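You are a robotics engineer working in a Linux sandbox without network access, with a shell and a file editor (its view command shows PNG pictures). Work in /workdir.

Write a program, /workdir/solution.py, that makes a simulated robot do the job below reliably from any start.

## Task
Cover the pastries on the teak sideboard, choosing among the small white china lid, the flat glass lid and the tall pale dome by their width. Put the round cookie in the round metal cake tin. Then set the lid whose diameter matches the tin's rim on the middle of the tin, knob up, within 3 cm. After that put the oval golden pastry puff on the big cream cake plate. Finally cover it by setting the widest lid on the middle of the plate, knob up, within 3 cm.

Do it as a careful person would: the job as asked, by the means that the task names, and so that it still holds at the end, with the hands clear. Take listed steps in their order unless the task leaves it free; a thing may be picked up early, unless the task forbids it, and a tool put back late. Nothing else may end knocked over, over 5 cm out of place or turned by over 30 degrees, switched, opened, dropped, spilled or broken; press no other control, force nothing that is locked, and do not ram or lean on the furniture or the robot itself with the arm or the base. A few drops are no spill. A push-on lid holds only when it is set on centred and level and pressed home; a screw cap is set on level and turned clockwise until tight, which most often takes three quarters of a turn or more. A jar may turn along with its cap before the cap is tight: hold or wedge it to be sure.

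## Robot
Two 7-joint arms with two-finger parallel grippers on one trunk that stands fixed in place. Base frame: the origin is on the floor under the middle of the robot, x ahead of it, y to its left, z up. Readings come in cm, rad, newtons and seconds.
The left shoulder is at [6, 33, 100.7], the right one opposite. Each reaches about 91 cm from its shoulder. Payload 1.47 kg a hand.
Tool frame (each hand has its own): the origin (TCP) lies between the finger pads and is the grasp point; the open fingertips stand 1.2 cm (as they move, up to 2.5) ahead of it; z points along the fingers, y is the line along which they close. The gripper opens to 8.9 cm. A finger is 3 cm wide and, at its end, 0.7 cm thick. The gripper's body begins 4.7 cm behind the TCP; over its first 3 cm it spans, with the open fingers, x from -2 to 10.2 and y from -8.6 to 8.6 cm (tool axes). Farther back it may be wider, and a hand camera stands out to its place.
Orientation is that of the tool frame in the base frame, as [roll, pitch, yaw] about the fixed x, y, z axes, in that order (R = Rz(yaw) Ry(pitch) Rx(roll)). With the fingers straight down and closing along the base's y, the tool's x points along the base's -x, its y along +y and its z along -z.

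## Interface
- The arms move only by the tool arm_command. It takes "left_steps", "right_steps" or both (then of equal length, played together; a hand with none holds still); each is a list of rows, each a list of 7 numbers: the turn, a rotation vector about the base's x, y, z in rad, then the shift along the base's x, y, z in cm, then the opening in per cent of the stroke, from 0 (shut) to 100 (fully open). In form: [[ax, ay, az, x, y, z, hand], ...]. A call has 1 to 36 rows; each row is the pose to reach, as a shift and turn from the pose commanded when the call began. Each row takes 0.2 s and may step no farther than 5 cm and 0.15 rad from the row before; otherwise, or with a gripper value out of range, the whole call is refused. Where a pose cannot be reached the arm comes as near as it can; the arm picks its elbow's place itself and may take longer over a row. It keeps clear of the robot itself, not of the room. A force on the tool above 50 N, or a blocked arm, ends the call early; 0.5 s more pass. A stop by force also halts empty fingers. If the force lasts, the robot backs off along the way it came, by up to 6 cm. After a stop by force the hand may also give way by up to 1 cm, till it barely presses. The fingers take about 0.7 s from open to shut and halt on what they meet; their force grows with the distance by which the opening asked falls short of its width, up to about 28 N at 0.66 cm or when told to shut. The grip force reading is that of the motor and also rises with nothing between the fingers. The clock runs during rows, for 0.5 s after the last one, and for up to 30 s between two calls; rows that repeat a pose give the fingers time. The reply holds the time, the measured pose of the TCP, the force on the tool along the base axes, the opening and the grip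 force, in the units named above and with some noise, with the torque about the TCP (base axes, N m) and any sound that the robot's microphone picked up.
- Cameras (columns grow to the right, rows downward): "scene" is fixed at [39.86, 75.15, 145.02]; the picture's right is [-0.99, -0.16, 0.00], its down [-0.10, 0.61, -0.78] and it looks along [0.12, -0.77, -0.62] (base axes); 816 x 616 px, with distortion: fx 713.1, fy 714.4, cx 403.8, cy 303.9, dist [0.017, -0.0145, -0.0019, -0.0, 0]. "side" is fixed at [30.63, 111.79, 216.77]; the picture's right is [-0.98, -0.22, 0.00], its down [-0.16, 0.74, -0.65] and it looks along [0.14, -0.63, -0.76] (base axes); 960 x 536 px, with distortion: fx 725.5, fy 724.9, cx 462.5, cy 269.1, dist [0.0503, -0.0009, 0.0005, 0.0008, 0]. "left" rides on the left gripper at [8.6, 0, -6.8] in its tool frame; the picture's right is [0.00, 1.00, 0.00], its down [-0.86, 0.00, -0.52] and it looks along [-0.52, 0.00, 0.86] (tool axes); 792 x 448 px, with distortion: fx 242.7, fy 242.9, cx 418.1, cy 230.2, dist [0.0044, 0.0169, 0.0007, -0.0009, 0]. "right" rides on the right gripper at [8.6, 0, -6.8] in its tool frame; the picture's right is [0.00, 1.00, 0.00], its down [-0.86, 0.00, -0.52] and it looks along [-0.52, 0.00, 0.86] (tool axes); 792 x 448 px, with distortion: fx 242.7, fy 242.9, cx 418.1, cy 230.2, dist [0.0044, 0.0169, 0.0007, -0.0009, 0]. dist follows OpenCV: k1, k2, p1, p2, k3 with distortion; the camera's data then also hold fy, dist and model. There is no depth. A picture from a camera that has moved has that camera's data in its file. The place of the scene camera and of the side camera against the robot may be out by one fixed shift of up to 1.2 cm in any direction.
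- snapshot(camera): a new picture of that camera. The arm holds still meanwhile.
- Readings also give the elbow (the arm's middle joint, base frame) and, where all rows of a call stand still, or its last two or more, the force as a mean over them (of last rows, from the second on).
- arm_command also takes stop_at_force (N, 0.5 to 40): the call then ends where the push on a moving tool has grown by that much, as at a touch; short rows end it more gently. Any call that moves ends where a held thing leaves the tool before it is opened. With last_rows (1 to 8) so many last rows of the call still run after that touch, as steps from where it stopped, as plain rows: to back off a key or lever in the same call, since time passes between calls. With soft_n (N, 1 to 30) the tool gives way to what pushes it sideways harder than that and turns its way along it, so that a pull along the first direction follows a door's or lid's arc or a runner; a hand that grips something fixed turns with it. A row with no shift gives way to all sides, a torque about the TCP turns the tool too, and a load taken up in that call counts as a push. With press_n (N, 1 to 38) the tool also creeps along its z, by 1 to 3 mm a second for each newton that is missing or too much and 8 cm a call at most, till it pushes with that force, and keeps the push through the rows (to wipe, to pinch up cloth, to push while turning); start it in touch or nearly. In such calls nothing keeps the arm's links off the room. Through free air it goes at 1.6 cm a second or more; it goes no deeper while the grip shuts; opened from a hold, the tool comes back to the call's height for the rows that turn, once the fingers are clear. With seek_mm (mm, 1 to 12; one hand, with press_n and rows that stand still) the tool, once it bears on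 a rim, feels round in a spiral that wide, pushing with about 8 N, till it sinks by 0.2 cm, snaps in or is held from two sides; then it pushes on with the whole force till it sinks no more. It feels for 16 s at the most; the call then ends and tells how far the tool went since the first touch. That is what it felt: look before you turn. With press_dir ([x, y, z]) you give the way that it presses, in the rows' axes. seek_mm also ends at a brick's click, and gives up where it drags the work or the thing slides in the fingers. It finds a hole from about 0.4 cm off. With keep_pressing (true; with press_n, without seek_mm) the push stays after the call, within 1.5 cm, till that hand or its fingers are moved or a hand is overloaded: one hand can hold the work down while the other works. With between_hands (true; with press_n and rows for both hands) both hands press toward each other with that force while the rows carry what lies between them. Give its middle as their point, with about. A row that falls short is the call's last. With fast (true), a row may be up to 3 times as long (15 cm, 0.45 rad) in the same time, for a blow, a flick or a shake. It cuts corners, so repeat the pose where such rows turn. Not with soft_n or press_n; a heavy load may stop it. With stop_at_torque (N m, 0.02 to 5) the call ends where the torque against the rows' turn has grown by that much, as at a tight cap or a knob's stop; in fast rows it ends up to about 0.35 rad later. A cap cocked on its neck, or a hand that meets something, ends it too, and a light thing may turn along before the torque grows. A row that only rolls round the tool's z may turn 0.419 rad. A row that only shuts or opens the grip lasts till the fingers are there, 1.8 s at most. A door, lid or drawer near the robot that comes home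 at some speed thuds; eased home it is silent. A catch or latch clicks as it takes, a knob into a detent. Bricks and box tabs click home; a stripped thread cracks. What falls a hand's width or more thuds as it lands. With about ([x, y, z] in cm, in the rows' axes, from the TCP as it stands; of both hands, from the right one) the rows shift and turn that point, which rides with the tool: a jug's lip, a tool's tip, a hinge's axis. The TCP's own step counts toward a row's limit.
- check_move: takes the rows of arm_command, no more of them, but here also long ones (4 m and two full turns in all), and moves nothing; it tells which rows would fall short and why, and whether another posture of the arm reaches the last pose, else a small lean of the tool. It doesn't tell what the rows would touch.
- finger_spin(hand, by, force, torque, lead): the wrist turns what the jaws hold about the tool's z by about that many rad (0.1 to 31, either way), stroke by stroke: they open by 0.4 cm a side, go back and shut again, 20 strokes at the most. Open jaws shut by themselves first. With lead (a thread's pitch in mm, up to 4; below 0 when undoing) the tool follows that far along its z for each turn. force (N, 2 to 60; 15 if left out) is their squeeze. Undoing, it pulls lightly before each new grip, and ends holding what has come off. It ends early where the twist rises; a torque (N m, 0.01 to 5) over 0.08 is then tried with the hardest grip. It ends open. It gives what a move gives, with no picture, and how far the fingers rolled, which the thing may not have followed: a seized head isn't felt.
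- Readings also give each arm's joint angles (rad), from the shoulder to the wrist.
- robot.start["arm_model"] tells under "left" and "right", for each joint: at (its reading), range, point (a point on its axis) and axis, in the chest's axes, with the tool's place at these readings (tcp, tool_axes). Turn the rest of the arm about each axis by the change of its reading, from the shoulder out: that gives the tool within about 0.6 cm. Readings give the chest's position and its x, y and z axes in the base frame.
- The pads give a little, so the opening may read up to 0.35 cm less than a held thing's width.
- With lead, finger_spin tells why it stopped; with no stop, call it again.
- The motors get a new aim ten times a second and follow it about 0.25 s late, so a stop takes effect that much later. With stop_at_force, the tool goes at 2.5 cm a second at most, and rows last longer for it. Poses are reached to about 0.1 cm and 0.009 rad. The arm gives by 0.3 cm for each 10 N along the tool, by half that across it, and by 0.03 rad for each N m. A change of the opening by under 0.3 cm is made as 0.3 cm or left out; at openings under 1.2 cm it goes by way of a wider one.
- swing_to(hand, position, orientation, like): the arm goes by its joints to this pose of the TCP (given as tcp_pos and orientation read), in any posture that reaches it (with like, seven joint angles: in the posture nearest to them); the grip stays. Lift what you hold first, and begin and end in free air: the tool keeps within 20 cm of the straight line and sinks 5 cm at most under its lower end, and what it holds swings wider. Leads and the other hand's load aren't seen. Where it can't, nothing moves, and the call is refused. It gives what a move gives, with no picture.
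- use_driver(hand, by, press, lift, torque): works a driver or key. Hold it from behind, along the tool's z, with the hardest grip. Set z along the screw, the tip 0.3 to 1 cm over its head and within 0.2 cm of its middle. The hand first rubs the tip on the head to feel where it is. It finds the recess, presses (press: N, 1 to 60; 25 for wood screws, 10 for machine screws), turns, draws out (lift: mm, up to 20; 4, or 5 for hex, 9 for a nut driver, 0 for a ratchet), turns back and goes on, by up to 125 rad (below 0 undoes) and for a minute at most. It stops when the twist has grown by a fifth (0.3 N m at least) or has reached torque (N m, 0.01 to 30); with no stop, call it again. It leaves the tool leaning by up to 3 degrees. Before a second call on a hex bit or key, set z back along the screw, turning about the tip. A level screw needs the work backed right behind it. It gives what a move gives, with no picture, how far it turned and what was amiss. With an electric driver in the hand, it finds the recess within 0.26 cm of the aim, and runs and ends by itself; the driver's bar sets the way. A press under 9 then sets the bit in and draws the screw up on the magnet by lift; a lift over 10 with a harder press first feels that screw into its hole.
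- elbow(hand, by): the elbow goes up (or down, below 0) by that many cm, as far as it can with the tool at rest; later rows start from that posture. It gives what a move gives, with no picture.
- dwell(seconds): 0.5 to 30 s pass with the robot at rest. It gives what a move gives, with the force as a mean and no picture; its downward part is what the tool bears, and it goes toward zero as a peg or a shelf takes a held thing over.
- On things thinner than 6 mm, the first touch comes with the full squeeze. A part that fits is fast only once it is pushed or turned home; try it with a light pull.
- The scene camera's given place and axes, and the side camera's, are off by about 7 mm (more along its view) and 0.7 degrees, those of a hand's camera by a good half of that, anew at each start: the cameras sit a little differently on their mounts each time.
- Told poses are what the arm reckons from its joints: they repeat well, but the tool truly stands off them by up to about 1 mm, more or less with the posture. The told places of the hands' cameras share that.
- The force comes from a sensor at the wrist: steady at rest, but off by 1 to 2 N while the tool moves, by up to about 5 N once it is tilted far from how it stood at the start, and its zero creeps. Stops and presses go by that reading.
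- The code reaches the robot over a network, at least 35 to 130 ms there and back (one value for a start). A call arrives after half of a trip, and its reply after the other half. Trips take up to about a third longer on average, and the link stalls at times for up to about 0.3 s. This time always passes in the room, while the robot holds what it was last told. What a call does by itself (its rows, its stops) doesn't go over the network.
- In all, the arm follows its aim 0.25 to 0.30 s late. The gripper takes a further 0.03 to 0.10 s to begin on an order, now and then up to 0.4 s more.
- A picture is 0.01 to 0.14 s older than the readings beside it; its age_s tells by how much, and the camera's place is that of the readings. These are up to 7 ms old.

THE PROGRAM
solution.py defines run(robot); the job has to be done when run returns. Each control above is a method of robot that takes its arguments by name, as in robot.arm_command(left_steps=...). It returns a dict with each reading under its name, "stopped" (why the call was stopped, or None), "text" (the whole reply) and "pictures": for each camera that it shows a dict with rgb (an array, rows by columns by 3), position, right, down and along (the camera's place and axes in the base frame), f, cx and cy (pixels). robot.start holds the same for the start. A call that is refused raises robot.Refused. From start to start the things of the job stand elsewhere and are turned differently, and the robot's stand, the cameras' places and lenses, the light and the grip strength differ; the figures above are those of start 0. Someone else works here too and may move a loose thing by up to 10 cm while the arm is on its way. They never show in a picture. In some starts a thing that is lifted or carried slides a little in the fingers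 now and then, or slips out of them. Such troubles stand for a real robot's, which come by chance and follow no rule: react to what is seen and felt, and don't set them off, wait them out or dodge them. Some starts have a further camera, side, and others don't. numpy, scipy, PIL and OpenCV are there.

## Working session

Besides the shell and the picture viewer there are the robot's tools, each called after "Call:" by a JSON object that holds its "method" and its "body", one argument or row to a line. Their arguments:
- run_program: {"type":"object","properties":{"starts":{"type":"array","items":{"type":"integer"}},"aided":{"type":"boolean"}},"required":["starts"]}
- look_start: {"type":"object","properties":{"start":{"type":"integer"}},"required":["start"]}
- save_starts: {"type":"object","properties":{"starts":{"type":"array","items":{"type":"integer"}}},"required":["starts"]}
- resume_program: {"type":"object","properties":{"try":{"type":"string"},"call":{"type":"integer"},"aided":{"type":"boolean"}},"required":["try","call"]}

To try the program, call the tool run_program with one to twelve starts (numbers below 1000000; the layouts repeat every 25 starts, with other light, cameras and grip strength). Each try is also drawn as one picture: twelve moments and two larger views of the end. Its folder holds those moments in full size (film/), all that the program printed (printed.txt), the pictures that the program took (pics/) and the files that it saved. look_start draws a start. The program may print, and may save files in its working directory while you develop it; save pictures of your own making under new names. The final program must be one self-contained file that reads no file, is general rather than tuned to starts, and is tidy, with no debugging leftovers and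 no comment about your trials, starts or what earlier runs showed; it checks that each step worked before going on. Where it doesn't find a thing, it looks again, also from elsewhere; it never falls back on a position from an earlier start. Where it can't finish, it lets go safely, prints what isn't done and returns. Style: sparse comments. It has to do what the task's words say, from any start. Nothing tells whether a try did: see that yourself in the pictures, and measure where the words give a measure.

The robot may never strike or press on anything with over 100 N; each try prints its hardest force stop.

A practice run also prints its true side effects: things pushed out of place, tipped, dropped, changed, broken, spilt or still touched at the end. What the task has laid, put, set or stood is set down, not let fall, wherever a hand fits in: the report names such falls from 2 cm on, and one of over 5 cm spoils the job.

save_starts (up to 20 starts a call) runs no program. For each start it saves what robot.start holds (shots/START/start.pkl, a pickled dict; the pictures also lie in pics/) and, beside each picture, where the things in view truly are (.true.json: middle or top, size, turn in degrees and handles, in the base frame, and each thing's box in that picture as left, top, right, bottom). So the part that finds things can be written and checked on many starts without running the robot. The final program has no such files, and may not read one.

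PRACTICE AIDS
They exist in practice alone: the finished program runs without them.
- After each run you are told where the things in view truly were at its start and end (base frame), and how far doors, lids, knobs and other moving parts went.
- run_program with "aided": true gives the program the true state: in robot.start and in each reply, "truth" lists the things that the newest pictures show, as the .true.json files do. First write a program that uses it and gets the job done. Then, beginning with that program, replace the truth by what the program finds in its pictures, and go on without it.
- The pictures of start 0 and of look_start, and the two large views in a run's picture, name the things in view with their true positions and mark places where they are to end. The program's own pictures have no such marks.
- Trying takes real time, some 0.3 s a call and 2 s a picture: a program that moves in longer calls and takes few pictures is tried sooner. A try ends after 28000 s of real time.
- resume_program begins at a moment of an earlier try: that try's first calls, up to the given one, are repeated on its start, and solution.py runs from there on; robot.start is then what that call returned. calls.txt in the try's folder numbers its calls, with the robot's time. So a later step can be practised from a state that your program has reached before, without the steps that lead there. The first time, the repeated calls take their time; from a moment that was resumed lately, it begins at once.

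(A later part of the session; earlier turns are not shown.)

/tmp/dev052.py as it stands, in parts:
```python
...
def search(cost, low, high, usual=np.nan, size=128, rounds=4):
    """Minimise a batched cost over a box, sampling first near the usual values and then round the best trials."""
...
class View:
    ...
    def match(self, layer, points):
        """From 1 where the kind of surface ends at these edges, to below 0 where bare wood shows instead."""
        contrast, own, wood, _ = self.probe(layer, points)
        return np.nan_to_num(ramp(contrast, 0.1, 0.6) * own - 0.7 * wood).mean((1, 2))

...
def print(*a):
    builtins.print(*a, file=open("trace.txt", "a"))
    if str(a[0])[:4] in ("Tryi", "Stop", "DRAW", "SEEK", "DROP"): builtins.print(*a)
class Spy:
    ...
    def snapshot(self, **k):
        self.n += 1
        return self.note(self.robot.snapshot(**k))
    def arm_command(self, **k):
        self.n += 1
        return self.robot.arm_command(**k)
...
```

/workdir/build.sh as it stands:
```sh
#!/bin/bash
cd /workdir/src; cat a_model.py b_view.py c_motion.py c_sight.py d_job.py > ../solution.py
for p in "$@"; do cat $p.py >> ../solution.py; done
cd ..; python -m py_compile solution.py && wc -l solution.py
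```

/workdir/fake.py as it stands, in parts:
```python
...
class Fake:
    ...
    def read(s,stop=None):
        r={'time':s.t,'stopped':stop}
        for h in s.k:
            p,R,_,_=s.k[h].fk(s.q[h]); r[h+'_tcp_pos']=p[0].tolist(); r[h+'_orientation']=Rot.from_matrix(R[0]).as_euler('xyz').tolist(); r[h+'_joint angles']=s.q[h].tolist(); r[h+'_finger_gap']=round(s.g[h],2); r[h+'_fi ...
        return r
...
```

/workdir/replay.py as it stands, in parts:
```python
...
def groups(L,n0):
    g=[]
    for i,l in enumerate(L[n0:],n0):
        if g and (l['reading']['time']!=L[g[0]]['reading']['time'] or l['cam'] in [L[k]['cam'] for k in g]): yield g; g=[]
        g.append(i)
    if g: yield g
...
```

```bash
cd /workdir && python - <<'E'
import glob,re,collections
rows=[]
for f in sorted(glob.glob('runs/*/trace.txt')):
    if f[5:8]<'010': continue
    lines=open(f).read().split('\n'); plans={}; cur=None
    for i,l in enumerate(lines):
        m=re.match(r'PLAN puff (\w+) cost (\S+) hd (\S+) tilt (\S+) (?:roll (\S+) )?.*span (\S+)',l)
        if m: plans[(m[1][0],'%.0f'%float(m[2]))]=m.groups(); last=m.groups()
        m=re.match(r'CHOSE puff (\w)(\d+)',l)
        if m: cur=plans.get((m[1],m[2]),last); hold=False
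        elif l.startswith('CHOSE'): cur=None
        m=re.search(r'^#(\d+) \S+ \w n(\d+) .*gap (\S+) (\S+)N',l)
        if cur and m and int(m[2])==1 and float(m[4])>5 and not hold:
            hold=True; res='ok'
            for k,x in enumerate([x for x in lines[i+1:i+40] if x[:1] in '#TD' and x]):
                if 'slipped' in x or 'missed' in x: res=f'SLIP{k}'; break
                if x.startswith('DROP'): res='DROP'; break
                mm=re.search(r'n(\d+) .*gap (\S+) (\S+)N',x)
                if mm and int(mm[1])==1 and float(mm[3])<1 and float(mm[2])>float(m[3])+.5: break
            rows.append((float(cur[5]),f[5:-10],cur[0][0],cur[2],cur[3],cur[4],m[3],m[4],res))
for r in sorted(rows):
    if r[0]>4.1 or r[-1]!='ok': print(*r)
print(len(rows), sum(r[0]<=4.1 for r in rows))
E
```

```text
3.8 018_start0 l 63 -14 -4 4.0 6.1 DROP
3.8 018_start22 l -63 10 3 3.83 6.0 DROP
3.8 018_start5 l -163 0 -0 3.56 7.0 DROP
3.8 019_start0 l 58 -13 -7 3.4 8.5 DROP
3.8 019_start1 l -86 27 3 3.6 7.1 DROP
3.8 019_start3 l -61 11 2 3.63 5.6 DROP
3.8 028_start219 l 100 -12 -11 3.57 6.0 SLIP3
3.8 030_start412 l -88 22 3 3.63 10.1 SLIP1
3.9 052_start3035 l -99 57 -3 3.4 17.0 SLIP1
4.0 018_start13 l -61 42 4 3.81 5.7 DROP
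5.5 026_start310 l -113 53 2 6.63 5.5 ok
5.5 052_start3060 r -183 36 7 4.84 5.2 ok
5.6 028_start410 r -191 25 9 4.35 6.1 ok
5.7 051_start3021 r -63 46 -2 4.92 20.8 SLIP1
5.7 052_start3035 l -126 57 7 4.24 8.5 ok
6.3 052_start3060 r -193 37 12 5.08 5.7 SLIP1
6.4 026_start318 l 130 -7 -7 6.48 5.9 ok
6.4 028_start410 r -185 37 8 6.52 5.9 SLIP3
6.6 018_start5 l -36 24 -0 6.6 6.1 ok
6.6 028_start308 l 104 -24 0 6.67 5.8 ok
6.6 030_start308 l 108 -25 -0 6.6 6.0 ok
6.6 030_start423 l -32 28 -3 6.57 6.1 ok
6.7 026_start302 r -67 35 3 6.59 5.8 ok
6.7 028_start219 l 1 48 -1 6.55 11.8 SLIP1
6.8 018_start22 r 10 30 2 6.53 5.4 ok
6.8 026_start311 l 121 -20 -2 6.6 6.1 ok
6.8 028_start219 r 6 50 -4 6.24 6.2 ok
6.8 028_start411 l 119 -23 -2 6.59 5.9 ok
6.8 030_start402 r -71 49 -0 6.32 5.9 ok
6.8 030_start410 r -164 38 -4 6.44 6.3 ok
6.8 030_start410 r -189 26 6 6.44 5.4 ok
6.8 056_start4002 l 102 -23 -5 6.36 6.6 ok
6.8 056_start4007 l 106 -19 0 6.56 6.2 ok
71 48
```

```bash
cd /workdir && cat probe.py; for f in src/exp[2-6].py; do echo "--- $f"; cat $f; done; sed -n 108,200p runs/053_start4002/calls.txt | awk '{printf "%s:%s%s ", $1,$2,substr($4,1,1)}'
```

```text
def run(robot):
    s = robot.start
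    for h in ("left",):
        print(h, s[h + "_tcp_pos"], s[h + "_orientation"], "F", s[h + "_force"], "gap", s[h + "_finger_gap"], "grip", s[h + "_finger_force"], s.get("stopped"))
--- src/exp2.py


def run(robot):
    job = Job(robot); job.held = None; job.mishaps = []
    job.note(robot.start); job.use(job.things)
    p = job.truth["cake plate"]; a = np.radians(p["yaw"] + 90)
    job.room = Room(*(np.array(p["centre"]) + Rotation.from_euler("z", a).apply([45.5 - 63, -30.7 - 25, 0]))[:2], a)
    hand, ck = "left", job.things[0]
    job.take_up(hand)
    rng = np.random.default_rng(int(robot.start["left_tcp_pos"][0] * 1000))
    sets = [(t, c, pre) for t in (10, 17, 25) for c in (-0.15, 0.15, 0.45) for pre in (0, 0.15)]
    for k in rng.permutation(len(sets))[:10]:
        tilt, corner, pre = sets[k]; tilt = np.radians(tilt)
        def pose(heading):
            q = bundle(0, 0, 0, 0, tilt, heading); x, y, z = np.moveaxis(tool_axes(q), -1, 0)
            q[..., :3] = ck.at + 1.5 * x - z * fingertip(4.9) - corner * bundle(np.cos(heading), np.sin(heading), 0)
            return q
        liked = job.bearing(hand, ck.at) + rng.uniform(0.2, 1.0)
        def cost(t):
            P = pose(t[:, 0]); return job.strain(hand, np.stack([P + 3 * UP, P], 1), 6.2, job.solids(ck), lead_in=True) + 10 * (t[:, 0] - liked) ** 2
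        (heading,), v = search(cost, [liked - 1], [liked + 1], size=32)
        if v > 90: print("RES skip", v); continue
        job.asked[hand] = 6.2
        if job.pose(hand)[2] > 95: job.travel(hand, pose(heading) + 8 * UP)
        for _ in range(3):
            job.go(hand, pose(heading) + 1.3 * UP); was = ck.at.copy(); job.look([hand], [ck])
            if np.linalg.norm(ck.at - was) < 0.2: break
        if abs(ck.at[2] - 83) > 0.5: print("RES gone"); return
        yaw = job.truth["cashew cookie"]["yaw"]; at = ck.at.copy()
        job.move(hand, pose(heading) - 0.7 * UP, stride=0.25, stop_at_force=3)
        job.go(hand, job.pose(hand) + (fingertip(4.9) - fingertip(job.gap(hand)) - pre) * UP)
        z0 = job.pose(hand)[2]; gap = 5.3; hist = []
        while job.reading[hand + "_finger_force"] < 4 and gap > 3.8:
            job.set_gap(hand, gap); gap -= 0.31
            hist.append(f"{job.gap(hand):.2f}/{job.reading[hand + '_finger_force']:.1f}N/dz{job.pose(hand)[2] - z0:.2f}/F{job.reading[hand + '_force'][2]:.1f}")
        here = job.pose(hand)
        stop = job.move(hand, [here + 1.4 * UP] + [here + 1.4 * UP + [s, s, 0, 0, 0, 0] for s in (0.5, -0.5, 0.5, 0)], stride=0.5)
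        job.held = Grip(hand, ck, 0, 0, 0, 0, 0, 0); job.look([hand], [ck]); t = job.truth["cashew cookie"]
        print(f"RES tilt {np.degrees(tilt):.0f} corner {corner} pre {pre} rel {(yaw - np.degrees(heading)) % 360:.0f}", *hist[1:], "->", f"{job.gap(hand):.2f}/{job.reading[hand + '_finger_force']:.1f}N", "moved", np.array(t["centre"]) - at - [0, 0, .45], "tilt", t["tilt"], "dyaw", t["yaw"] - yaw, "LOST" if stop else "")
        job.move(hand, here + 0.1 * UP, stride=0.5); job.set_gap(hand, 6.2); job.go(hand, job.pose(hand) + 1.5 * UP); job.look([hand], [ck]); job.held = None
        if abs(ck.at[2] - 83) > 0.5: print("RES gone"); return
    job.go(hand, job.pose(hand) + 6 * UP)
--- src/exp3.py


def run(robot):
    job = Job(robot); job.held = None; job.mishaps = []
    job.note(robot.start); job.use(job.things)
    p = job.truth["cake plate"]; a = np.radians(p["yaw"] + 90)
    job.room = Room(*(np.array(p["centre"]) + Rotation.from_euler("z", a).apply([45.5 - 63, -30.7 - 25, 0]))[:2], a)
    ck, tin = job.things[0], job.things[2]
    for _ in range(4):
        goal = job.seat(ck, tin); grip = job.choose_grip(ck, goal, job.way_out(ck, goal))
        if job.approach(grip): break
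    hand = grip.hand
    def rows(*gaps, dz=0):
        t = job.reading["time"]; job.asked[hand] = gaps[-1]
        stop = job.send(hand, np.tile(dz * np.r_[0, 0, 0, 0, 0, 1.], (len(gaps), 1)), list(gaps))
        if job.reading.get("heard"): print("RES heard", job.reading["heard"]); raise SystemExit
        return f"{job.gap(hand):.2f}/{job.squeeze(hand):.1f}" + ("!" if stop else "") + (f"({job.reading['time'] - t:.1f})" if job.reading["time"] - t > 0.95 + 0.5 * len(gaps) else "")
    rows(6.3, dz=0.14)
    pats = {"A": [(4.66,)], "B": [(5.36,), (5.01,), (4.66,)], "C": [(5.7, 5.36, 5.01, 4.66)], "E": [(5.53, 4.98, 4.98), (5.38, 4.83, 4.83), (5.23, 4.68, 4.68)]}
    try:
        for k, name in enumerate("BCA" * 11 + "E" * 4 + "+" + "BCA" * 4):
            if name == "+": rows(6.3, dz=-0.14); print("RES preload"); continue
            out = [rows(*c) for c in pats[name]]
            print("RES", name, *out, f"F{job.reading[hand + '_force'][2]:.1f}")
            rows(6.3)
    except SystemExit:
        print("RES broke in", name)
    job.move(hand, job.pose(hand) + 6 * UP)
--- src/exp4.py


def do(self):
    self.survey()
    cookie, puff, tin, plate, china, glass, dome = self.things
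    for thing, shift in ((glass, [-1, 5, 0]), (puff, [4, 2, 0]), (cookie, [3, -2, 0]), (glass, [2, -4, 0])):
        goal = thing.at + self.room.turn @ shift
        try: self.draw_out(thing, goal)
        except Stuck as e: print("Trying", e)
        self.find(thing, self.views()); print("DRAWN", thing.name, goal, TRUTH[TRUE[thing.name]]["centre"])
Job.do = do
--- src/exp5.py


# development only: set the glass lid deep against the blind first
_survey = Job.survey
def survey(self):
    _survey(self)
    lid = self.things[5]
    k = int(abs(self.robot.start["left_tcp_pos"][0]) * 100) % 3
    for u in (35.0, [36.0, 36.3, 36.2][k]):
        goal = self.room.to_base([u, [31.7, 35.5, 38][k], TOP])
        grip, cost = self.choose_grip(lid, lid.at + [0, 0, 0.01])
        grip.shy = 0.6 if u == 35 else 1.0
        if self.approach(grip):
            self.lift(grip, [lid.at + [0, 0, 1.5], goal + [0, 0, 1.0]])
            self.lower(grip, grip.pose(goal)[2]); self.release()
        self.find(lid, self.views()); print("DRAWN", self.room.from_base(lid.at), TRUTH[TRUE[lid.name]]["centre"])
Job.survey = survey
NO_SIDE = True
--- src/exp6.py


def do(self):
    self.survey(); ck = self.things[0]; hand = self.hand; self.take_up(hand)
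    grip, _ = self.choose_grip(ck, self.things[2].seat(ck))
    def true():
        self.robot.snapshot(camera=hand); return TRUTH["cashew cookie"]
    self.asked[hand] = 6.5; self.travel(hand, grip.hover()); home = ck.at.copy()
    for off in OFFS:
        t = true(); ck.at = np.r_[t["centre"][:2], TOP]; c = ck.at.copy()
        h = np.array([np.cos(grip.heading), np.sin(grip.heading), 0]) * np.sign(grip.tilt)
        ck.at = c - off * h
        self.asked[hand] = 6.5; self.move(hand, backed_off(grip.pose(ck.at), 2, 1)); self.settle(grip); self.held = grip; self.pinch(grip)
        p0 = self.pose(hand); out = f"RES off {off} tilt {np.degrees(p0[4]):.0f} gap {self.gap(hand)} {self.squeeze(hand)}N:"; t0 = self.reading["time"]
        for k in range(6):
            p = grip.pose(home) + (1.05 if k == 0 else 2.6) * UP; p[:2] += (k % 2) * np.array([2.5, -2.0]); p[5] += 0.3 * (k % 2)
            self.move(hand, [p] * 2, stride=0.5 if k == 0 else 1.5)
            t = true(); rel = np.array(t["centre"]) - self.pose(hand)[:3] - (c + [0, 0, 0.4] - p0[:3])
            out += f" | {self.reading['time'] - t0:.0f}s x{rel @ h:.1f} z{rel[2]:.1f} a{t['tilt']} {self.squeeze(hand):.0f}N"
            if not self.holds(grip): out += " SLIP"; break
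        builtins.print(out)
        self.move(hand, grip.pose(home) + (0.2 if self.holds(grip) else 3) * UP, stride=0.5); self.set_gap(hand, 6.5); self.held = None; self.move(hand, backed_off(self.pose(hand), 2, 1))
Job.do = do
OFFS = [0, 0.2, -0.3, 0, 0.2, -0.3, 0, -0.6]
NO_SIDE = True
108:153.2s 109:153.3s 110:153.4s 111:155.2a 112:156.7a 113:157.5a 114:158.4a 115:159.5a 116:160.5a 117:161.9a 118:161.9s 119:162.0s 120:162.1s 121:169.0a 122:169.0s 123:169.1s 124:169.2s 125:173.1a 126:173.2s 127:174.5a 128:174.6s 129:174.7s 130:174.8s 131:181.6a 132:181.7s 133:181.8s 134:181.9s 135:185.9a 136:186.2s 137:187.5a 138:187.6s 139:187.7s 140:187.8s 141:194.1a 142:194.3s 143:194.4s 144:194.5s 145:198.3a 146:198.4s 147:200.5a 148:200.6s 149:200.7s 150:200.8s 151:202.4a 152:203.7a 153:205.1a 154:206.1a 155:207.1a 156:208.1a 157:209.9a 158:210.9a 159:211.7a 160:216.0a 161:217.0a 162:219.2a 163:221.4a 164:222.4a 165:223.6a 166:223.7s 167:223.8s 168:223.9s 169:230.3a 170:234.6a 171:234.6s 172:234.7s 173:234.8s 174:238.9a 175:239.0s 176:241.0a 177:241.1s 178:241.2s 179:241.3s 180:242.8a 181:244.1a 182:245.3a 183:246.3a 184:247.9a 185:252.9a 186:253.0s 187:253.1s 188:253.2s 189:254.3a 190:256.5a 191:259.5a 192:260.5a 193:261.7a 194:261.7s 195:261.8s 196:261.9s 197:268.1a 198:268.4s 199:268.5s 200:268.6s 
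```

```bash
cd /workdir && cat > probe.py <<'E'
def run(robot):
    s = robot.start
    for h in ("left", "right"):
        print(h, s[h + "_tcp_pos"], s[h + "_orientation"], "F", s[h + "_force"], "gap", s[h + "_finger_gap"], "grip", s[h + "_finger_force"], s.get("stopped"), s.get("heard"))
E
cp probe.py solution.py
```

```text
(no output)
```

Call:
{"method": "resume_program", "body": {
  "try": "053_start4002",
  "call": 115
}}

```text
start 4002: the program ran to its end; ended at 160 s after 0 calls; force stops 0; side effects: curry puff broken; curry puff is still touched; picture: runs/058_start4002/film.png
truly, at the start (base frame, cm): cashew cookie middle [59.6, -13.8, 83.4], turned 41.0 degrees; round cake tin middle [64.0, 0.0, 86.0], turned -90.0 degrees; glass pot lid middle [84.0, 1.0, 85.2], turned -90.0 degrees; curry puff middle [57.9, -24.6, 84.3], turned -164.0 degrees; cake plate middle [68.0, 25.0, 83.9], turned -90.0 degrees; cake dome middle [77.7, -19.0, 89.5], turned -90.0 degrees
truly, at the end (base frame, cm): cashew cookie middle [64.0, -0.1, 83.7], turned 40.0 degrees; round cake tin middle [64.0, 0.0, 86.0], turned -90.0 degrees; glass pot lid middle [64.0, -0.1, 91.2], turned -90.0 degrees; curry puff middle [58.2, -25.0, 84.3], turned -167.0 degrees; cake plate middle [68.0, 25.0, 83.9], turned -90.0 degrees; cake dome middle [77.7, -19.0, 89.5], turned -90.0 degrees; thai tea box middle [62.8, -24.1, 52.1], turned -97.0 degrees; big black oven door middle [53.0, -57.4, 103.1], turned to 0.0 degrees (shut 0.0, open 88.0); thai tea box middle [63.0, -10.4, 52.1], turned -82.0 degrees; china mug lid middle [57.0, 42.0, 84.5], turned -90.0 degrees; teak sideboard eighth door middle [52.0, -12.1, 45.7], turned to 0.0 degrees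 (shut 0.0, open 100.0); thai tea box middle [63.2, 2.9, 52.1], turned -82.0 degrees
truly, parts that move: big black oven door turns from 0 (shut) to 88 (open) degrees: 0 at the start, 0 to 0 on the way, 0 at the end; back blind slat turns from -2 (shut) to 70 (open) degrees: 0 at the start, 0 to 0 on the way, 0 at the end; back blind slat turns from -2 (shut) to 70 (open) degrees: 0 at the start, 0 to 0 on the way, 0 at the end; teak sideboard eighth door turns from 0 (shut) to 100 (open) degrees: 0 at the start, 0 to 0 on the way, 0 at the end
left [27.13, 35.41, 113.12] [-3.14, 0.176, 2.166] F [-0.2, 0.2, -0.1] gap 7.32 grip 0.1 stopped in row 1 (right hand): the held thing left the tool; the commanded pose is now the measured one None
right [57.72, -24.51, 86.9] [-3.06, -0.808, -1.555] F [1.1, 0.1, 1.6] gap 6.12 grip 0.2 stopped in row 1 (right hand): the held thing left the tool; the commanded pose is now the measured one None
```

Call:
{"method": "resume_program", "body": {
  "try": "053_start4002",
  "call": 112
}}

```text
start 4002: the program ran to its end; ended at 157 s after 0 calls; force stops 0; side effects: curry puff is still touched; picture: runs/059_start4002/film.png
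truly, at the start (base frame, cm): cashew cookie middle [59.6, -13.8, 83.4], turned 41.0 degrees; round cake tin middle [64.0, 0.0, 86.0], turned -90.0 degrees; glass pot lid middle [84.0, 1.0, 85.2], turned -90.0 degrees; curry puff middle [57.9, -24.6, 84.3], turned -164.0 degrees; cake plate middle [68.0, 25.0, 83.9], turned -90.0 degrees; cake dome middle [77.7, -19.0, 89.5], turned -90.0 degrees
truly, at the end (base frame, cm): cashew cookie middle [64.0, -0.1, 83.7], turned 40.0 degrees; round cake tin middle [64.0, 0.0, 86.0], turned -90.0 degrees; glass pot lid middle [64.0, -0.1, 91.2], turned -90.0 degrees; curry puff middle [57.8, -24.8, 84.3], turned -166.0 degrees; cake plate middle [68.0, 25.0, 83.9], turned -90.0 degrees; cake dome middle [77.7, -19.0, 89.5], turned -90.0 degrees; thai tea box middle [62.8, -24.1, 52.1], turned -97.0 degrees; thai tea box middle [63.0, -10.4, 52.1], turned -82.0 degrees; big black oven door middle [53.0, -57.4, 103.1], turned to 0.0 degrees (shut 0.0, open 88.0); china mug lid middle [57.0, 42.0, 84.5], turned -90.0 degrees; teak sideboard eighth door middle [52.0, -12.1, 45.7], turned to 0.0 degrees (shut 0.0, open 100.0); thai tea box middle [63.2, 2.9, 52.1], turned -82.0 degrees
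truly, parts that move: big black oven door turns from 0 (shut) to 88 (open) degrees: 0 at the start, 0 to 0 on the way, 0 at the end; back blind slat turns from -2 (shut) to 70 (open) degrees: 0 at the start, 0 to 0 on the way, 0 at the end; back blind slat turns from -2 (shut) to 70 (open) degrees: 0 at the start, 0 to 0 on the way, 0 at the end; teak sideboard eighth door turns from 0 (shut) to 100 (open) degrees: 0 at the start, 0 to 0 on the way, 0 at the end
left [27.14, 35.41, 113.12] [-3.14, 0.176, 2.166] F [-0.2, 0.2, 0.0] gap 7.32 grip 0.2 stopped in row 1 (right hand): the held thing left the tool; the commanded pose is now the measured one None
right [57.74, -24.55, 85.83] [-3.065, -0.81, -1.552] F [1.3, 0.1, 1.3] gap 6.48 grip 0.7 stopped in row 1 (right hand): the held thing left the tool; the commanded pose is now the measured one None
```

Call:
{"method": "resume_program", "body": {
  "try": "053_start4002",
  "call": 113
}}

```text
start 4002: the program ran to its end; ended at 158 s after 0 calls; force stops 0; side effects: curry puff broken; curry puff is still touched; picture: runs/060_start4002/film.png
truly, at the start (base frame, cm): cashew cookie middle [59.6, -13.8, 83.4], turned 41.0 degrees; round cake tin middle [64.0, 0.0, 86.0], turned -90.0 degrees; glass pot lid middle [84.0, 1.0, 85.2], turned -90.0 degrees; curry puff middle [57.9, -24.6, 84.3], turned -164.0 degrees; cake plate middle [68.0, 25.0, 83.9], turned -90.0 degrees; cake dome middle [77.7, -19.0, 89.5], turned -90.0 degrees
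truly, at the end (base frame, cm): cashew cookie middle [64.0, -0.1, 83.7], turned 40.0 degrees; round cake tin middle [64.0, 0.0, 86.0], turned -90.0 degrees; glass pot lid middle [64.0, -0.1, 91.2], turned -90.0 degrees; curry puff middle [57.9, -24.8, 84.3], turned -166.0 degrees; cake plate middle [68.0, 25.0, 83.9], turned -90.0 degrees; cake dome middle [77.7, -19.0, 89.5], turned -90.0 degrees; big black oven door middle [53.0, -57.4, 103.1], turned to 0.0 degrees (shut 0.0, open 88.0); thai tea box middle [73.9, -24.2, 52.1], turned -86.0 degrees; thai tea box middle [74.1, -10.3, 52.1], turned -85.0 degrees; china mug lid middle [57.0, 42.0, 84.5], turned -90.0 degrees; teak sideboard eighth door middle [52.0, -12.1, 45.7], turned to 0.0 degrees (shut 0.0, open 100.0); thai tea box middle [63.2, 2.9, 52.1], turned -82.0 degrees
truly, parts that move: big black oven door turns from 0 (shut) to 88 (open) degrees: 0 at the start, 0 to 0 on the way, 0 at the end; teak sideboard eighth door turns from 0 (shut) to 100 (open) degrees: 0 at the start, 0 to 0 on the way, 0 at the end
left [27.13, 35.42, 113.12] [-3.14, 0.176, 2.166] F [-0.3, 0.0, 0.1] gap 7.32 grip 0.2 None None
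right [57.74, -24.48, 85.9] [-3.063, -0.808, -1.553] F [0.8, 1.0, 3.9] gap 6.12 grip 24.0 None None
```

Call:
{"method": "resume_program", "body": {
  "try": "053_start4002",
  "call": 114
}}

```text
start 4002: the program ran to its end; ended at 158 s after 0 calls; force stops 0; side effects: curry puff broken; curry puff is still touched; picture: runs/061_start4002/film.png
truly, at the start (base frame, cm): cashew cookie middle [59.6, -13.8, 83.4], turned 41.0 degrees; round cake tin middle [64.0, 0.0, 86.0], turned -90.0 degrees; glass pot lid middle [84.0, 1.0, 85.2], turned -90.0 degrees; curry puff middle [57.9, -24.6, 84.3], turned -164.0 degrees; cake plate middle [68.0, 25.0, 83.9], turned -90.0 degrees; cake dome middle [77.7, -19.0, 89.5], turned -90.0 degrees
truly, at the end (base frame, cm): cashew cookie middle [64.0, -0.1, 83.7], turned 40.0 degrees; round cake tin middle [64.0, 0.0, 86.0], turned -90.0 degrees; glass pot lid middle [64.0, -0.1, 91.2], turned -90.0 degrees; curry puff middle [57.9, -24.8, 84.6], turned -166.0 degrees; cake plate middle [68.0, 25.0, 83.9], turned -90.0 degrees; cake dome middle [77.7, -19.0, 89.5], turned -90.0 degrees; big black oven door middle [53.0, -57.4, 103.1], turned to 0.0 degrees (shut 0.0, open 88.0); thai tea box middle [73.9, -24.2, 52.1], turned -86.0 degrees; thai tea box middle [74.1, -10.3, 52.1], turned -85.0 degrees; china mug lid middle [57.0, 42.0, 84.5], turned -90.0 degrees; teak sideboard eighth door middle [52.0, -12.1, 45.7], turned to 0.0 degrees (shut 0.0, open 100.0); thai tea box middle [63.2, 2.9, 52.1], turned -82.0 degrees
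truly, parts that move: big black oven door turns from 0 (shut) to 88 (open) degrees: 0 at the start, 0 to 0 on the way, 0 at the end; teak sideboard eighth door turns from 0 (shut) to 100 (open) degrees: 0 at the start, 0 to 0 on the way, 0 at the end
left [27.13, 35.41, 113.12] [-3.14, 0.176, 2.166] F [-0.4, 0.2, 0.2] gap 7.32 grip 0.1 stopped in row 2 (right hand): the held thing left the tool; the commanded pose is now the measured one None
right [57.78, -24.61, 86.79] [-3.06, -0.808, -1.553] F [1.0, -0.2, 0.9] gap 6.36 grip 9.9 stopped in row 2 (right hand): the held thing left the tool; the commanded pose is now the measured one None
```

```bash
cd /workdir && ./build.sh >/dev/null; python - <<'E'
import glob,re
for f in sorted(glob.glob('runs/*/trace.txt')):
    if f[5:8]<'014': continue
    lines=open(f).read().split('\n'); cur=None; seq=[]
    def flush():
        if seq and (max(s[1] for s in seq)>9 or any(s[3] for s in seq)) and cur in('puff','cookie'): print(f[5:-10],cur,*(f"{s[4]}:{s[0]}/{s[1]}N/z{s[2]}{'!LEFT' if s[3] else ''}" for s in seq))
    for l in lines:
        if l.startswith('CHOSE') or l.startswith('PLAN') and 'binds' not in l: flush(); seq=[]; cur=l.split()[1]
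        m=re.search(r'^#(\d+) \S+ \w n(\d+) .*F\[(.*?)\] gap (\S+) (\S+)N(.*)',l)
        if m and m[2]=='1' and (not seq or int(m[1])==seq[-1][4]+1): seq.append((float(m[4]),float(m[5]),float(m[3].split(',')[2]),'left the' in m[6],int(m[1])))
        elif m: flush(); seq=[]
E
```

```text
014_start29 puff 59:3.68/4.3N/z0.3 60:3.55/11.0N/z0.5
014_start44 puff 64:3.67/3.6N/z0.4 65:3.53/11.0N/z0.6
016_start101 puff 61:3.64/4.2N/z-0.3 62:3.53/9.6N/z0.1
016_start104 puff 76:3.68/2.9N/z0.3 77:3.56/11.2N/z0.1
016_start108 puff 59:6.64/3.6N/z0.6 60:6.44/10.2N/z2.4
016_start115 puff 59:3.63/4.4N/z0.3 60:3.52/13.3N/z0.0
016_start122 puff 85:4.39/0.6N/z0.1 86:4.25/2.4N/z0.8 87:4.03/9.0N/z2.1 88:3.53/0.3N/z0.1!LEFT 89:3.8/0.1N/z0.2 90:4.81/0.0N/z0.3
016_start122 puff 102:6.08/0.1N/z-0.9 103:5.8/0.1N/z-0.9 104:5.4/0.2N/z-0.8 105:5.08/0.1N/z-1.0!LEFT 106:4.84/2.8N/z-0.4 107:4.72/8.3N/z1.6
018_start0 cookie 14:4.97/10.1N/z4.4
018_start0 cookie 37:4.97/11.6N/z3.3
018_start0 cookie 43:4.97/11.3N/z-0.1
018_start5 puff 124:3.89/0.1N/z-0.2 125:3.53/0.5N/z0.0 126:3.33/4.0N/z1.8 127:4.16/0.5N/z-0.1 128:3.43/10.1N/z-0.2
019_start0 puff 54:3.89/0.0N/z0.3!LEFT 55:3.61/1.4N/z0.4 56:3.4/8.5N/z0.3
019_start1 cookie 15:4.99/9.1N/z2.2
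026_start304 cookie 16:5.01/10.3N/z3.1
026_start306 cookie 16:4.96/10.9N/z2.4
026_start306 puff 56:3.84/0.4N/z-0.1 57:3.49/0.0N/z-0.2!LEFT 58:3.36/6.3N/z-0.1
026_start311 cookie 16:4.99/9.6N/z3.5
026_start315 cookie 16:4.97/9.9N/z2.9
026_start318 cookie 16:4.97/9.9N/z3.8
028_start109 cookie 24:4.81/3.3N/z5.3 25:5.59/0.1N/z-0.5 26:4.66/4.3N/z2.6!LEFT 27:5.51/0.1N/z-0.4 28:4.74/10.2N/z2.6
028_start219 cookie 16:5.0/10.9N/z2.8
028_start219 puff 64:6.8/0.5N/z0.4 65:6.55/11.8N/z2.3
028_start308 cookie 16:4.99/9.2N/z4.2
030_start109 cookie 23:4.96/9.1N/z-0.2
030_start109 cookie 41:5.0/12.7N/z2.5
030_start308 puff 58:6.79/0.9N/z0.5!LEFT 59:6.6/4.9N/z1.5 60:7.32/0.2N/z0.8 61:6.6/6.0N/z1.5
030_start402 cookie 21:5.0/9.6N/z3.7
030_start402 puff 87:6.8/0.3N/z-0.2 88:6.56/1.3N/z-0.7!LEFT 89:6.32/5.9N/z0.7
030_start410 cookie 75:4.96/16.0N/z3.6
030_start412 puff 60:3.86/0.2N/z-0.1 61:3.63/10.1N/z0.2
030_start423 puff 84:3.53/9.8N/z-0.5 85:3.53/9.0N/z-0.3 86:3.53/9.5N/z-0.7
051_start3021 puff 154:5.81/0.3N/z0.2 155:5.45/0.3N/z1.0 156:5.28/4.4N/z2.4 157:6.07/0.1N/z-0.1 158:4.92/20.8N/z3.2
052_start3035 puff 86:5.79/0.0N/z-0.9 87:5.4/0.6N/z-0.7 88:5.11/0.1N/z-1.6 89:4.71/0.2N/z-1.0 90:4.45/1.3N/z-1.1!LEFT 91:4.24/8.5N/z-1.0
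052_start3035 puff 114:4.01/0.9N/z-0.9 115:3.4/17.0N/z-1.5!LEFT
052_start3035 puff 132:3.84/0.1N/z-1.2 133:3.51/0.4N/z-1.3!LEFT 134:3.4/7.2N/z-1.2
056_start4002 cookie 18:5.0/12.3N/z3.3
```

```bash
cd /workdir && cat > solution.py <<'E'
import numpy as np
def run(robot):
    st = {"g": 6.5}
    def cmd(gap, d=(0, 0, 0)):
        r = robot.arm_command(right_steps=[[0, 0, 0, *d, gap / 8.88 * 100]]); st["r"] = r
        return f"{gap:.2f}>{r['right_finger_gap']}/{r['right_finger_force']}N/z{r['right_tcp_pos'][2]}/F{r['right_force'][2]}{'!' if r['stopped'] else ''}"
    def truth():
        t = [t for t in robot.snapshot(camera="right")["truth"] if "puff" in t["name"]][0]
        return t["centre"], t["yaw"], t["tilt"], t["size"]
    print(truth())
    for dz in (0.35, -0.35):
        print("dz", dz, cmd(7.6), cmd(7.6, (0, 0, dz)))
        for gap in (6.5, 6.4, 6.3, 6.2, 6.12, 6.0):
            print(cmd(gap), truth()[:3]); f = st["r"]["right_finger_force"]
            cmd(7.4)
            if f > 9: break
E
```

```text
(no output)
```

Call:
{"method": "resume_program", "body": {
  "try": "053_start4002",
  "call": 112,
  "aided": true
}}

```text
start 4002: the program ran to its end; ended at 179 s after 29 calls; force stops 0; side effects: curry puff broken; picture: runs/062_start4002/film.png
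truly, at the start (base frame, cm): cashew cookie middle [59.6, -13.8, 83.4], turned 41.0 degrees; round cake tin middle [64.0, 0.0, 86.0], turned -90.0 degrees; glass pot lid middle [84.0, 1.0, 85.2], turned -90.0 degrees; curry puff middle [57.9, -24.6, 84.3], turned -164.0 degrees; cake plate middle [68.0, 25.0, 83.9], turned -90.0 degrees; cake dome middle [77.7, -19.0, 89.5], turned -90.0 degrees
truly, at the end (base frame, cm): cashew cookie middle [64.0, -0.1, 83.7], turned 40.0 degrees; round cake tin middle [64.0, 0.0, 86.0], turned -90.0 degrees; glass pot lid middle [64.0, -0.1, 91.2], turned -90.0 degrees; curry puff middle [57.9, -25.0, 84.3], turned -166.0 degrees; cake plate middle [68.0, 25.0, 83.9], turned -90.0 degrees; cake dome middle [77.7, -19.0, 89.5], turned -90.0 degrees; big black oven door middle [53.0, -57.4, 103.1], turned to 0.0 degrees (shut 0.0, open 88.0); thai tea box middle [73.9, -24.2, 52.1], turned -86.0 degrees; thai tea box middle [74.1, -10.3, 52.1], turned -85.0 degrees; teak sideboard eighth door middle [52.0, -12.1, 45.7], turned to 0.0 degrees (shut 0.0, open 100.0); china mug lid middle [57.0, 42.0, 84.5], turned -90.0 degrees; thai tea box middle [63.2, 2.9, 52.1], turned -82.0 degrees
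truly, parts that move: big black oven door turns from 0 (shut) to 88 (open) degrees: 0 at the start, 0 to 0 on the way, 0 at the end; teak sideboard eighth door turns from 0 (shut) to 100 (open) degrees: 0 at the start, 0 to 0 on the way, 0 at the end
([57.8, -24.8, 84.3], -166.0, 0, [6.8, 3.8, 2.5])
dz 0.35 7.60>7.56/0.1N/z85.82/F1.3 7.60>7.56/0.0N/z86.19/F1.3
6.50>6.52/0.5N/z86.2/F1.5 ([57.8, -24.8, 84.3], -166.0, 0)
6.40>6.16/17.6N/z86.29/F2.8 ([57.9, -24.8, 84.3], -166.0, 0)
dz -0.35 7.60>7.43/0.1N/z86.16/F1.3 7.60>7.43/0.1N/z85.84/F1.4
6.50>6.57/0.1N/z85.85/F1.5 ([57.8, -24.8, 84.3], -166.0, 0)
6.40>6.48/1.3N/z85.75/F2.5! ([57.9, -24.8, 84.3], -166.0, 0)
6.30>6.4/2.5N/z85.88/F1.4 ([57.9, -24.8, 84.3], -166.0, 0)
6.20>6.36/3.3N/z85.92/F2.4 ([57.9, -24.8, 84.3], -166.0, 0)
6.12>6.31/4.3N/z85.95/F2.7 ([57.9, -24.9, 84.3], -166.0, 0)
6.00>5.92/20.6N/z85.96/F4.5 ([57.9, -25.0, 84.3], -166.0, 0)
```

```bash
cd /workdir && ./build.sh >/dev/null; grep -l "DRAW" runs/*/printed.txt runs/*/trace.txt 2>/dev/null | tr '\n' ' '; grep -h "DRAWN\|DRAW puff" runs/*/printed.txt | cut -c1-140 | head -40; ls -d runs/*2021; for d in runs/*2021; do echo $d; head -c 600 $d/printed.txt; done
```

```text
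runs/019_start0/printed.txt runs/021_start25/printed.txt runs/024_start0/printed.txt runs/024_start13/printed.txt runs/024_start3/printed.txt runs/025_start0/printed.txt runs/025_start13/printed.txt runs/025_start3/printed.txt runs/019_start0/trace.txt runs/021_start25/trace.txt runs/024_start0/trace.txt runs/024_start13/trace.txt runs/024_start3/trace.txt runs/025_start0/trace.txt runs/025_start13/trace.txt runs/025_start3/trace.txt DRAW puff [61.77  8.34 83.3 ] [73.77  7.32 83.3 ]
DRAW puff [58.3   8.23 83.3 ] [70.3   5.09 83.3 ]
DRAW puff [58.01  8.84 83.3 ] [52.35 10.98 83.3 ]
DRAW puff [60.2  7.  83.3] [72.2   5.23 83.3 ]
DRAW puff [60.18  7.   83.3 ] [72.18  5.28 83.3 ]
DRAW puff [60.18  7.01 83.3 ] [72.18  5.21 83.3 ]
DRAW puff [60.18  7.01 83.3 ] [72.18  5.21 83.3 ]
DRAW puff [60.18  7.   83.3 ] [72.18  5.28 83.3 ]
DRAW puff [60.18  7.   83.3 ] [72.18  5.28 83.3 ]
DRAW puff [60.18  7.   83.3 ] [72.18  5.28 83.3 ]
DRAWN glass lid [78.02  6.   83.  ] [79.0, 1.0, 85.2]
DRAW puff [ 50.1 -23.4  83. ] [ 54.11 -21.41  83.  ]
DRAWN puff [ 54.11 -21.41  83.  ] [53.8, -21.9, 84.3]
DRAWN cookie [ 55.75 -15.59  83.  ] [55.7, -15.4, 83.4]
DRAWN glass lid [81.03 -2.74 83.  ] [79.0, 1.0, 85.2]
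DRAWN no side: 0
DRAWN [33.51 31.22 83.  ] [79.0, 1.0, 85.2]
DRAWN no side: 1
DRAWN [33.31 31.7  83.  ] [74.0, -4.0, 85.2]
DRAWN no side: 1
DRAWN [34.95 31.75 83.  ] [80.3, 1.0, 85.2]
DRAWN [35.66 31.45 83.  ] [81.0, 0.7, 85.2]
DRAWN [35.06 31.62 83.  ] [75.7, -3.9, 85.2]
DRAWN [35.41 31.09 83.  ] [76.1, -4.5, 85.2]
DRAWN [33.61 31.23 83.  ] [79.0, 6.0, 85.2]
runs/036_start2021
runs/040_start2021
runs/041_start2021
runs/042_start2021
runs/043_start2021
runs/044_start2021
runs/045_start2021
runs/046_start2021
runs/047_start2021
runs/048_start2021
runs/036_start2021
runs/040_start2021
left [47.0, -21.99, 86.36] [2.948, -0.726, -0.066] F [0.2, 0.3, 0.4] gap 3.24 grip 7.0 stopped in row 11 (left hand): the force on the tool changed by as much as was asked; the commanded pose now lies on the row's line, as far along as the tool got
right [26.57, -35.48, 113.38] [-3.142, -0.037, 2.798] F [0.1, 0.2, 0.1] gap 8.88 grip 0.0 stopped in row 11 (left hand): the force on the tool changed by as much as was asked; the commanded pose now lies on the row's line, as far along as the tool got
runs/041_start2021
left [51.13, -29.93, 87.34] [2.957, -0.733, -0.323] F [0.2, 0.5, -0.8] gap 3.24 grip 6.9 None
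right [26.57, -35.48, 113.38] [-3.142, -0.037, 2.798] F [0.1, 0.2, 0.2] gap 8.88 grip 0.0 None
runs/042_start2021
left [51.16, -29.91, 86.32] [2.957, -0.733, -0.323] F [-0.3, 0.5, -0.2] gap 3.32 grip 2.3 None
right [26.59, -35.48, 113.38] [-3.142, -0.037, 2.798] F [0.1, 0.3, 0.2] gap 8.88 grip 0.0 None
runs/043_start2021
left [51.07, -29.94, 86.19] [2.955, -0.735, -0.321] F [0.2, 0.3, -0.1] gap 3.92 grip 0.1 None
right [26.59, -35.48, 113.38] [-3.142, -0.037, 2.798] F [0.1, 0.4, 0.2] gap 8.88 grip 0.0 None
runs/044_start2021
left [51.17, -29.92, 86.25] [2.957, -0.733, -0.323] F [0.0, 0.5, -0.3] gap 3.72 grip 0.1 stopped in row 1 (left hand): the held thing left the tool; the commanded pose is now the measured one
right [26.59, -35.48, 113.38] [-3.142, -0.037, 2.798] F [0.1, 0.2, 0.1] gap 8.88 grip 0.0 stopped in row 1 (left hand): the held thing left the tool; the commanded pose is now the measured one
runs/045_start2021
3.77 [51.08, -29.95, 86.34] F [0.0, 0.4, -0.3] gap 3.8 grip 0.1 None None
3.62 [51.08, -29.94, 86.34] F [0.0, 0.6, -0.3] gap 3.72 grip 2.1 None None
3.47 [51.09, -29.94, 86.35] F [0.0, 0.5, -0.1] gap 3.68 grip 4.1 None None
3.32 [51.09, -29.95, 86.37] F [-0.5, 1.1, 2.7] gap 3.6 grip 7.4 None None
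runs/046_start2021
time: 112.1
left_tcp_pos: [51.07, -29.94, 86.19]
left_orientation: [2.955, -0.735, -0.321]
left_force: [0.2, 0.3, -0.1]
left_mean force: [0.07, 0.56, 0.6]
left_ft_torque: [-0.04, 0.02, -0.03]
left_finger_gap: 3.92
left_finger_force: 0.1
left_joint angles: [1.182, 0.843, -0.302, 1.449, -0.445, 0.202, 1.072]
left_elbow: [16.98, 10.3, 116.5]
right_tcp_pos: [26.59, -35.48, 113.38]
right_orientation: [-3.142, -0.037, 2.798]
right_force: [0.1, 0.4, 0.2]
right_mean force: [0.06, 0.23, 0.2]
right_ft_torque: [-0.05, 0.02, 0.0]
right_finger_gap: 8.88
right_finger_force: 0.0
right_joint angles: [0.86, -1runs/047_start2021
4.5 113.2 [51.16, -29.94, 86.29] F [0.0, 0.1, -0.3] gap 4.52 grip 0.0 None None
3.55 114.2 [51.16, -29.94, 86.25] F [0.1, 0.3, 0.1] gap 3.64 grip 2.6 None None
4.2 116.0 [51.07, -29.98, 86.38] F [0.1, 0.5, -0.3] gap 4.2 grip 0.1 None None
3.2 117.0 [51.07, -29.96, 86.38] F [0.1, 0.7, -0.5] gap 3.52 grip 9.5 None None
runs/048_start2021
3.6 115.1 [51.08, -29.96, 86.25] F [0.3, 0.4, 0.4] gap 3.68 grip 2.5 None None
3.25 117.5 [51.08, -29.95, 86.32] F [0.0, 0.6, -0.4] gap 3.52 grip 9.0 None None
```

```bash
cd /workdir && cat > solution.py <<'E'
import numpy as np
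from scipy.spatial.transform import Rotation as R
def run(robot):
    st = {"r": robot.start}
    def cmd(gap, d=(0, 0, 0), n=1):
        r = robot.arm_command(left_steps=[[0, 0, 0, *(np.array(d) * (k + 1) / n), gap / 8.88 * 100] for k in range(n)]); st["r"] = r
        return f"{gap:.2f}>{r['left_finger_gap']}/{r['left_finger_force']}N/z{r['left_tcp_pos'][2]}/F{r['left_force'][2]}{'!' if r['stopped'] else ''}"
    def truth():
        t = [t for t in robot.snapshot(camera="left")["truth"] if "puff" in t["name"]][0]; r = st["r"]
        M = R.from_euler("xyz", r["left_orientation"]).as_matrix(); a = np.radians(t["yaw"])
        loc = lambda p: (M.T @ (np.array(p) - r["left_tcp_pos"])).round(2)
        e = 3.4 * np.array([np.cos(a), np.sin(a), 0])
        return t["centre"], t["yaw"], t["tilt"], "ends", loc(t["centre"] + e), loc(t["centre"] - e)
    print(robot.start["left_tcp_pos"], robot.start["left_orientation"], *truth())
    gap = 6.85
    while gap > 5:
        print(cmd(gap), *truth()); f = st["r"]["left_finger_force"]
        if f > 5: break
        if f > 1.6: cmd(gap + 1)
        gap -= (7.5 - f) / 30 if f > 1.6 else 0.35
    for k in range(3): print(cmd(gap, (0, 0, 0.5)), *truth())
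E
```

```text
(no output)
```

Call:
{"method": "resume_program", "body": {
  "try": "053_start4002",
  "call": 67,
  "aided": true
}}

```text
start 4002: the program ran to its end; ended at 105 s after 17 calls; force stops 0; side effects: curry puff is still touched; picture: runs/063_start4002/film.png
truly, at the start (base frame, cm): cashew cookie middle [59.6, -13.8, 83.4], turned 41.0 degrees; round cake tin middle [64.0, 0.0, 86.0], turned -90.0 degrees; glass pot lid middle [84.0, 1.0, 85.2], turned -90.0 degrees; curry puff middle [57.9, -24.6, 84.3], turned -164.0 degrees; cake plate middle [68.0, 25.0, 83.9], turned -90.0 degrees; cake dome middle [77.7, -19.0, 89.5], turned -90.0 degrees
truly, at the end (base frame, cm): cashew cookie middle [64.0, -0.1, 83.7], turned 40.0 degrees; round cake tin middle [64.0, 0.0, 86.0], turned -90.0 degrees; glass pot lid middle [64.0, -0.1, 91.2], turned -90.0 degrees; curry puff middle [57.7, -24.9, 85.7], turned -165.0 degrees; cake plate middle [68.0, 25.0, 83.9], turned -90.0 degrees; cake dome middle [77.7, -19.0, 89.5], turned -90.0 degrees; big black oven door middle [53.0, -57.4, 103.1], turned to 0.0 degrees (shut 0.0, open 88.0); thai tea box middle [73.9, -24.2, 52.1], turned -86.0 degrees; thai tea box middle [74.1, -10.3, 52.1], turned -85.0 degrees; pink towel middle [61.4, -61.0, 117.3], its own corners [[50.9, -28.8, 103.7], [52.0, -95.9, 104.9], [82.2, -93.3, 113.3], [82.1, -29.3, 113.0]], 69% lying open; teak sideboard eighth door middle [52.0, -12.1, 45.7], turned to 0.0 degrees (shut 0.0, open 100.0)
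truly, parts that move: big black oven door turns from 0 (shut) to 88 (open) degrees: 0 at the start, 0 to 0 on the way, 0 at the end; back blind slat turns from -2 (shut) to 70 (open) degrees: 0 at the start, 0 to 0 on the way, 0 at the end; back blind slat turns from -2 (shut) to 70 (open) degrees: 0 at the start, 0 to 0 on the way, 0 at the end; teak sideboard eighth door turns from 0 (shut) to 100 (open) degrees: 0 at the start, 0 to 0 on the way, 0 at the end
[57.58, -24.48, 85.74] [3.084, 0.392, 1.808] [57.9, -24.6, 84.3] -164.0 0 ends [ 0.24 -3.19  1.28] [0.5  3.6  1.56]
6.85>6.85/0.1N/z85.73/F0.2 [57.7, -24.6, 84.3] -165.0 0 ends [ 0.33 -3.39  1.22] [0.48 3.4  1.55]
6.50>6.59/3.3N/z85.74/F-0.3! [57.7, -24.7, 84.3] -165.0 0 ends [ 0.21 -3.41  1.28] [0.36 3.38 1.6 ]
6.36>6.52/4.5N/z85.75/F1.1 [57.7, -24.7, 84.3] -165.0 0 ends [ 0.22 -3.43  1.28] [0.38 3.35 1.62]
6.26>6.08/20.6N/z85.91/F2.8 [57.8, -24.8, 84.3] -165.0 0 ends [ 0.17 -3.37  1.47] [0.33 3.42 1.82]
6.26>6.36/3.1N/z86.12/F0.0! [57.8, -24.9, 84.7] -165.0 0 ends [ 0.03 -3.35  1.32] [0.2  3.44 1.67]
6.26>6.4/3.4N/z86.66/F-0.6 [57.7, -24.9, 85.2] -165.0 0 ends [ 0.06 -3.42  1.35] [0.23 3.37 1.7 ]
6.26>6.4/2.4N/z87.12/F-0.4 [57.7, -24.9, 85.7] -165.0 0 ends [ 0.05 -3.42  1.31] [0.21 3.37 1.66]
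```

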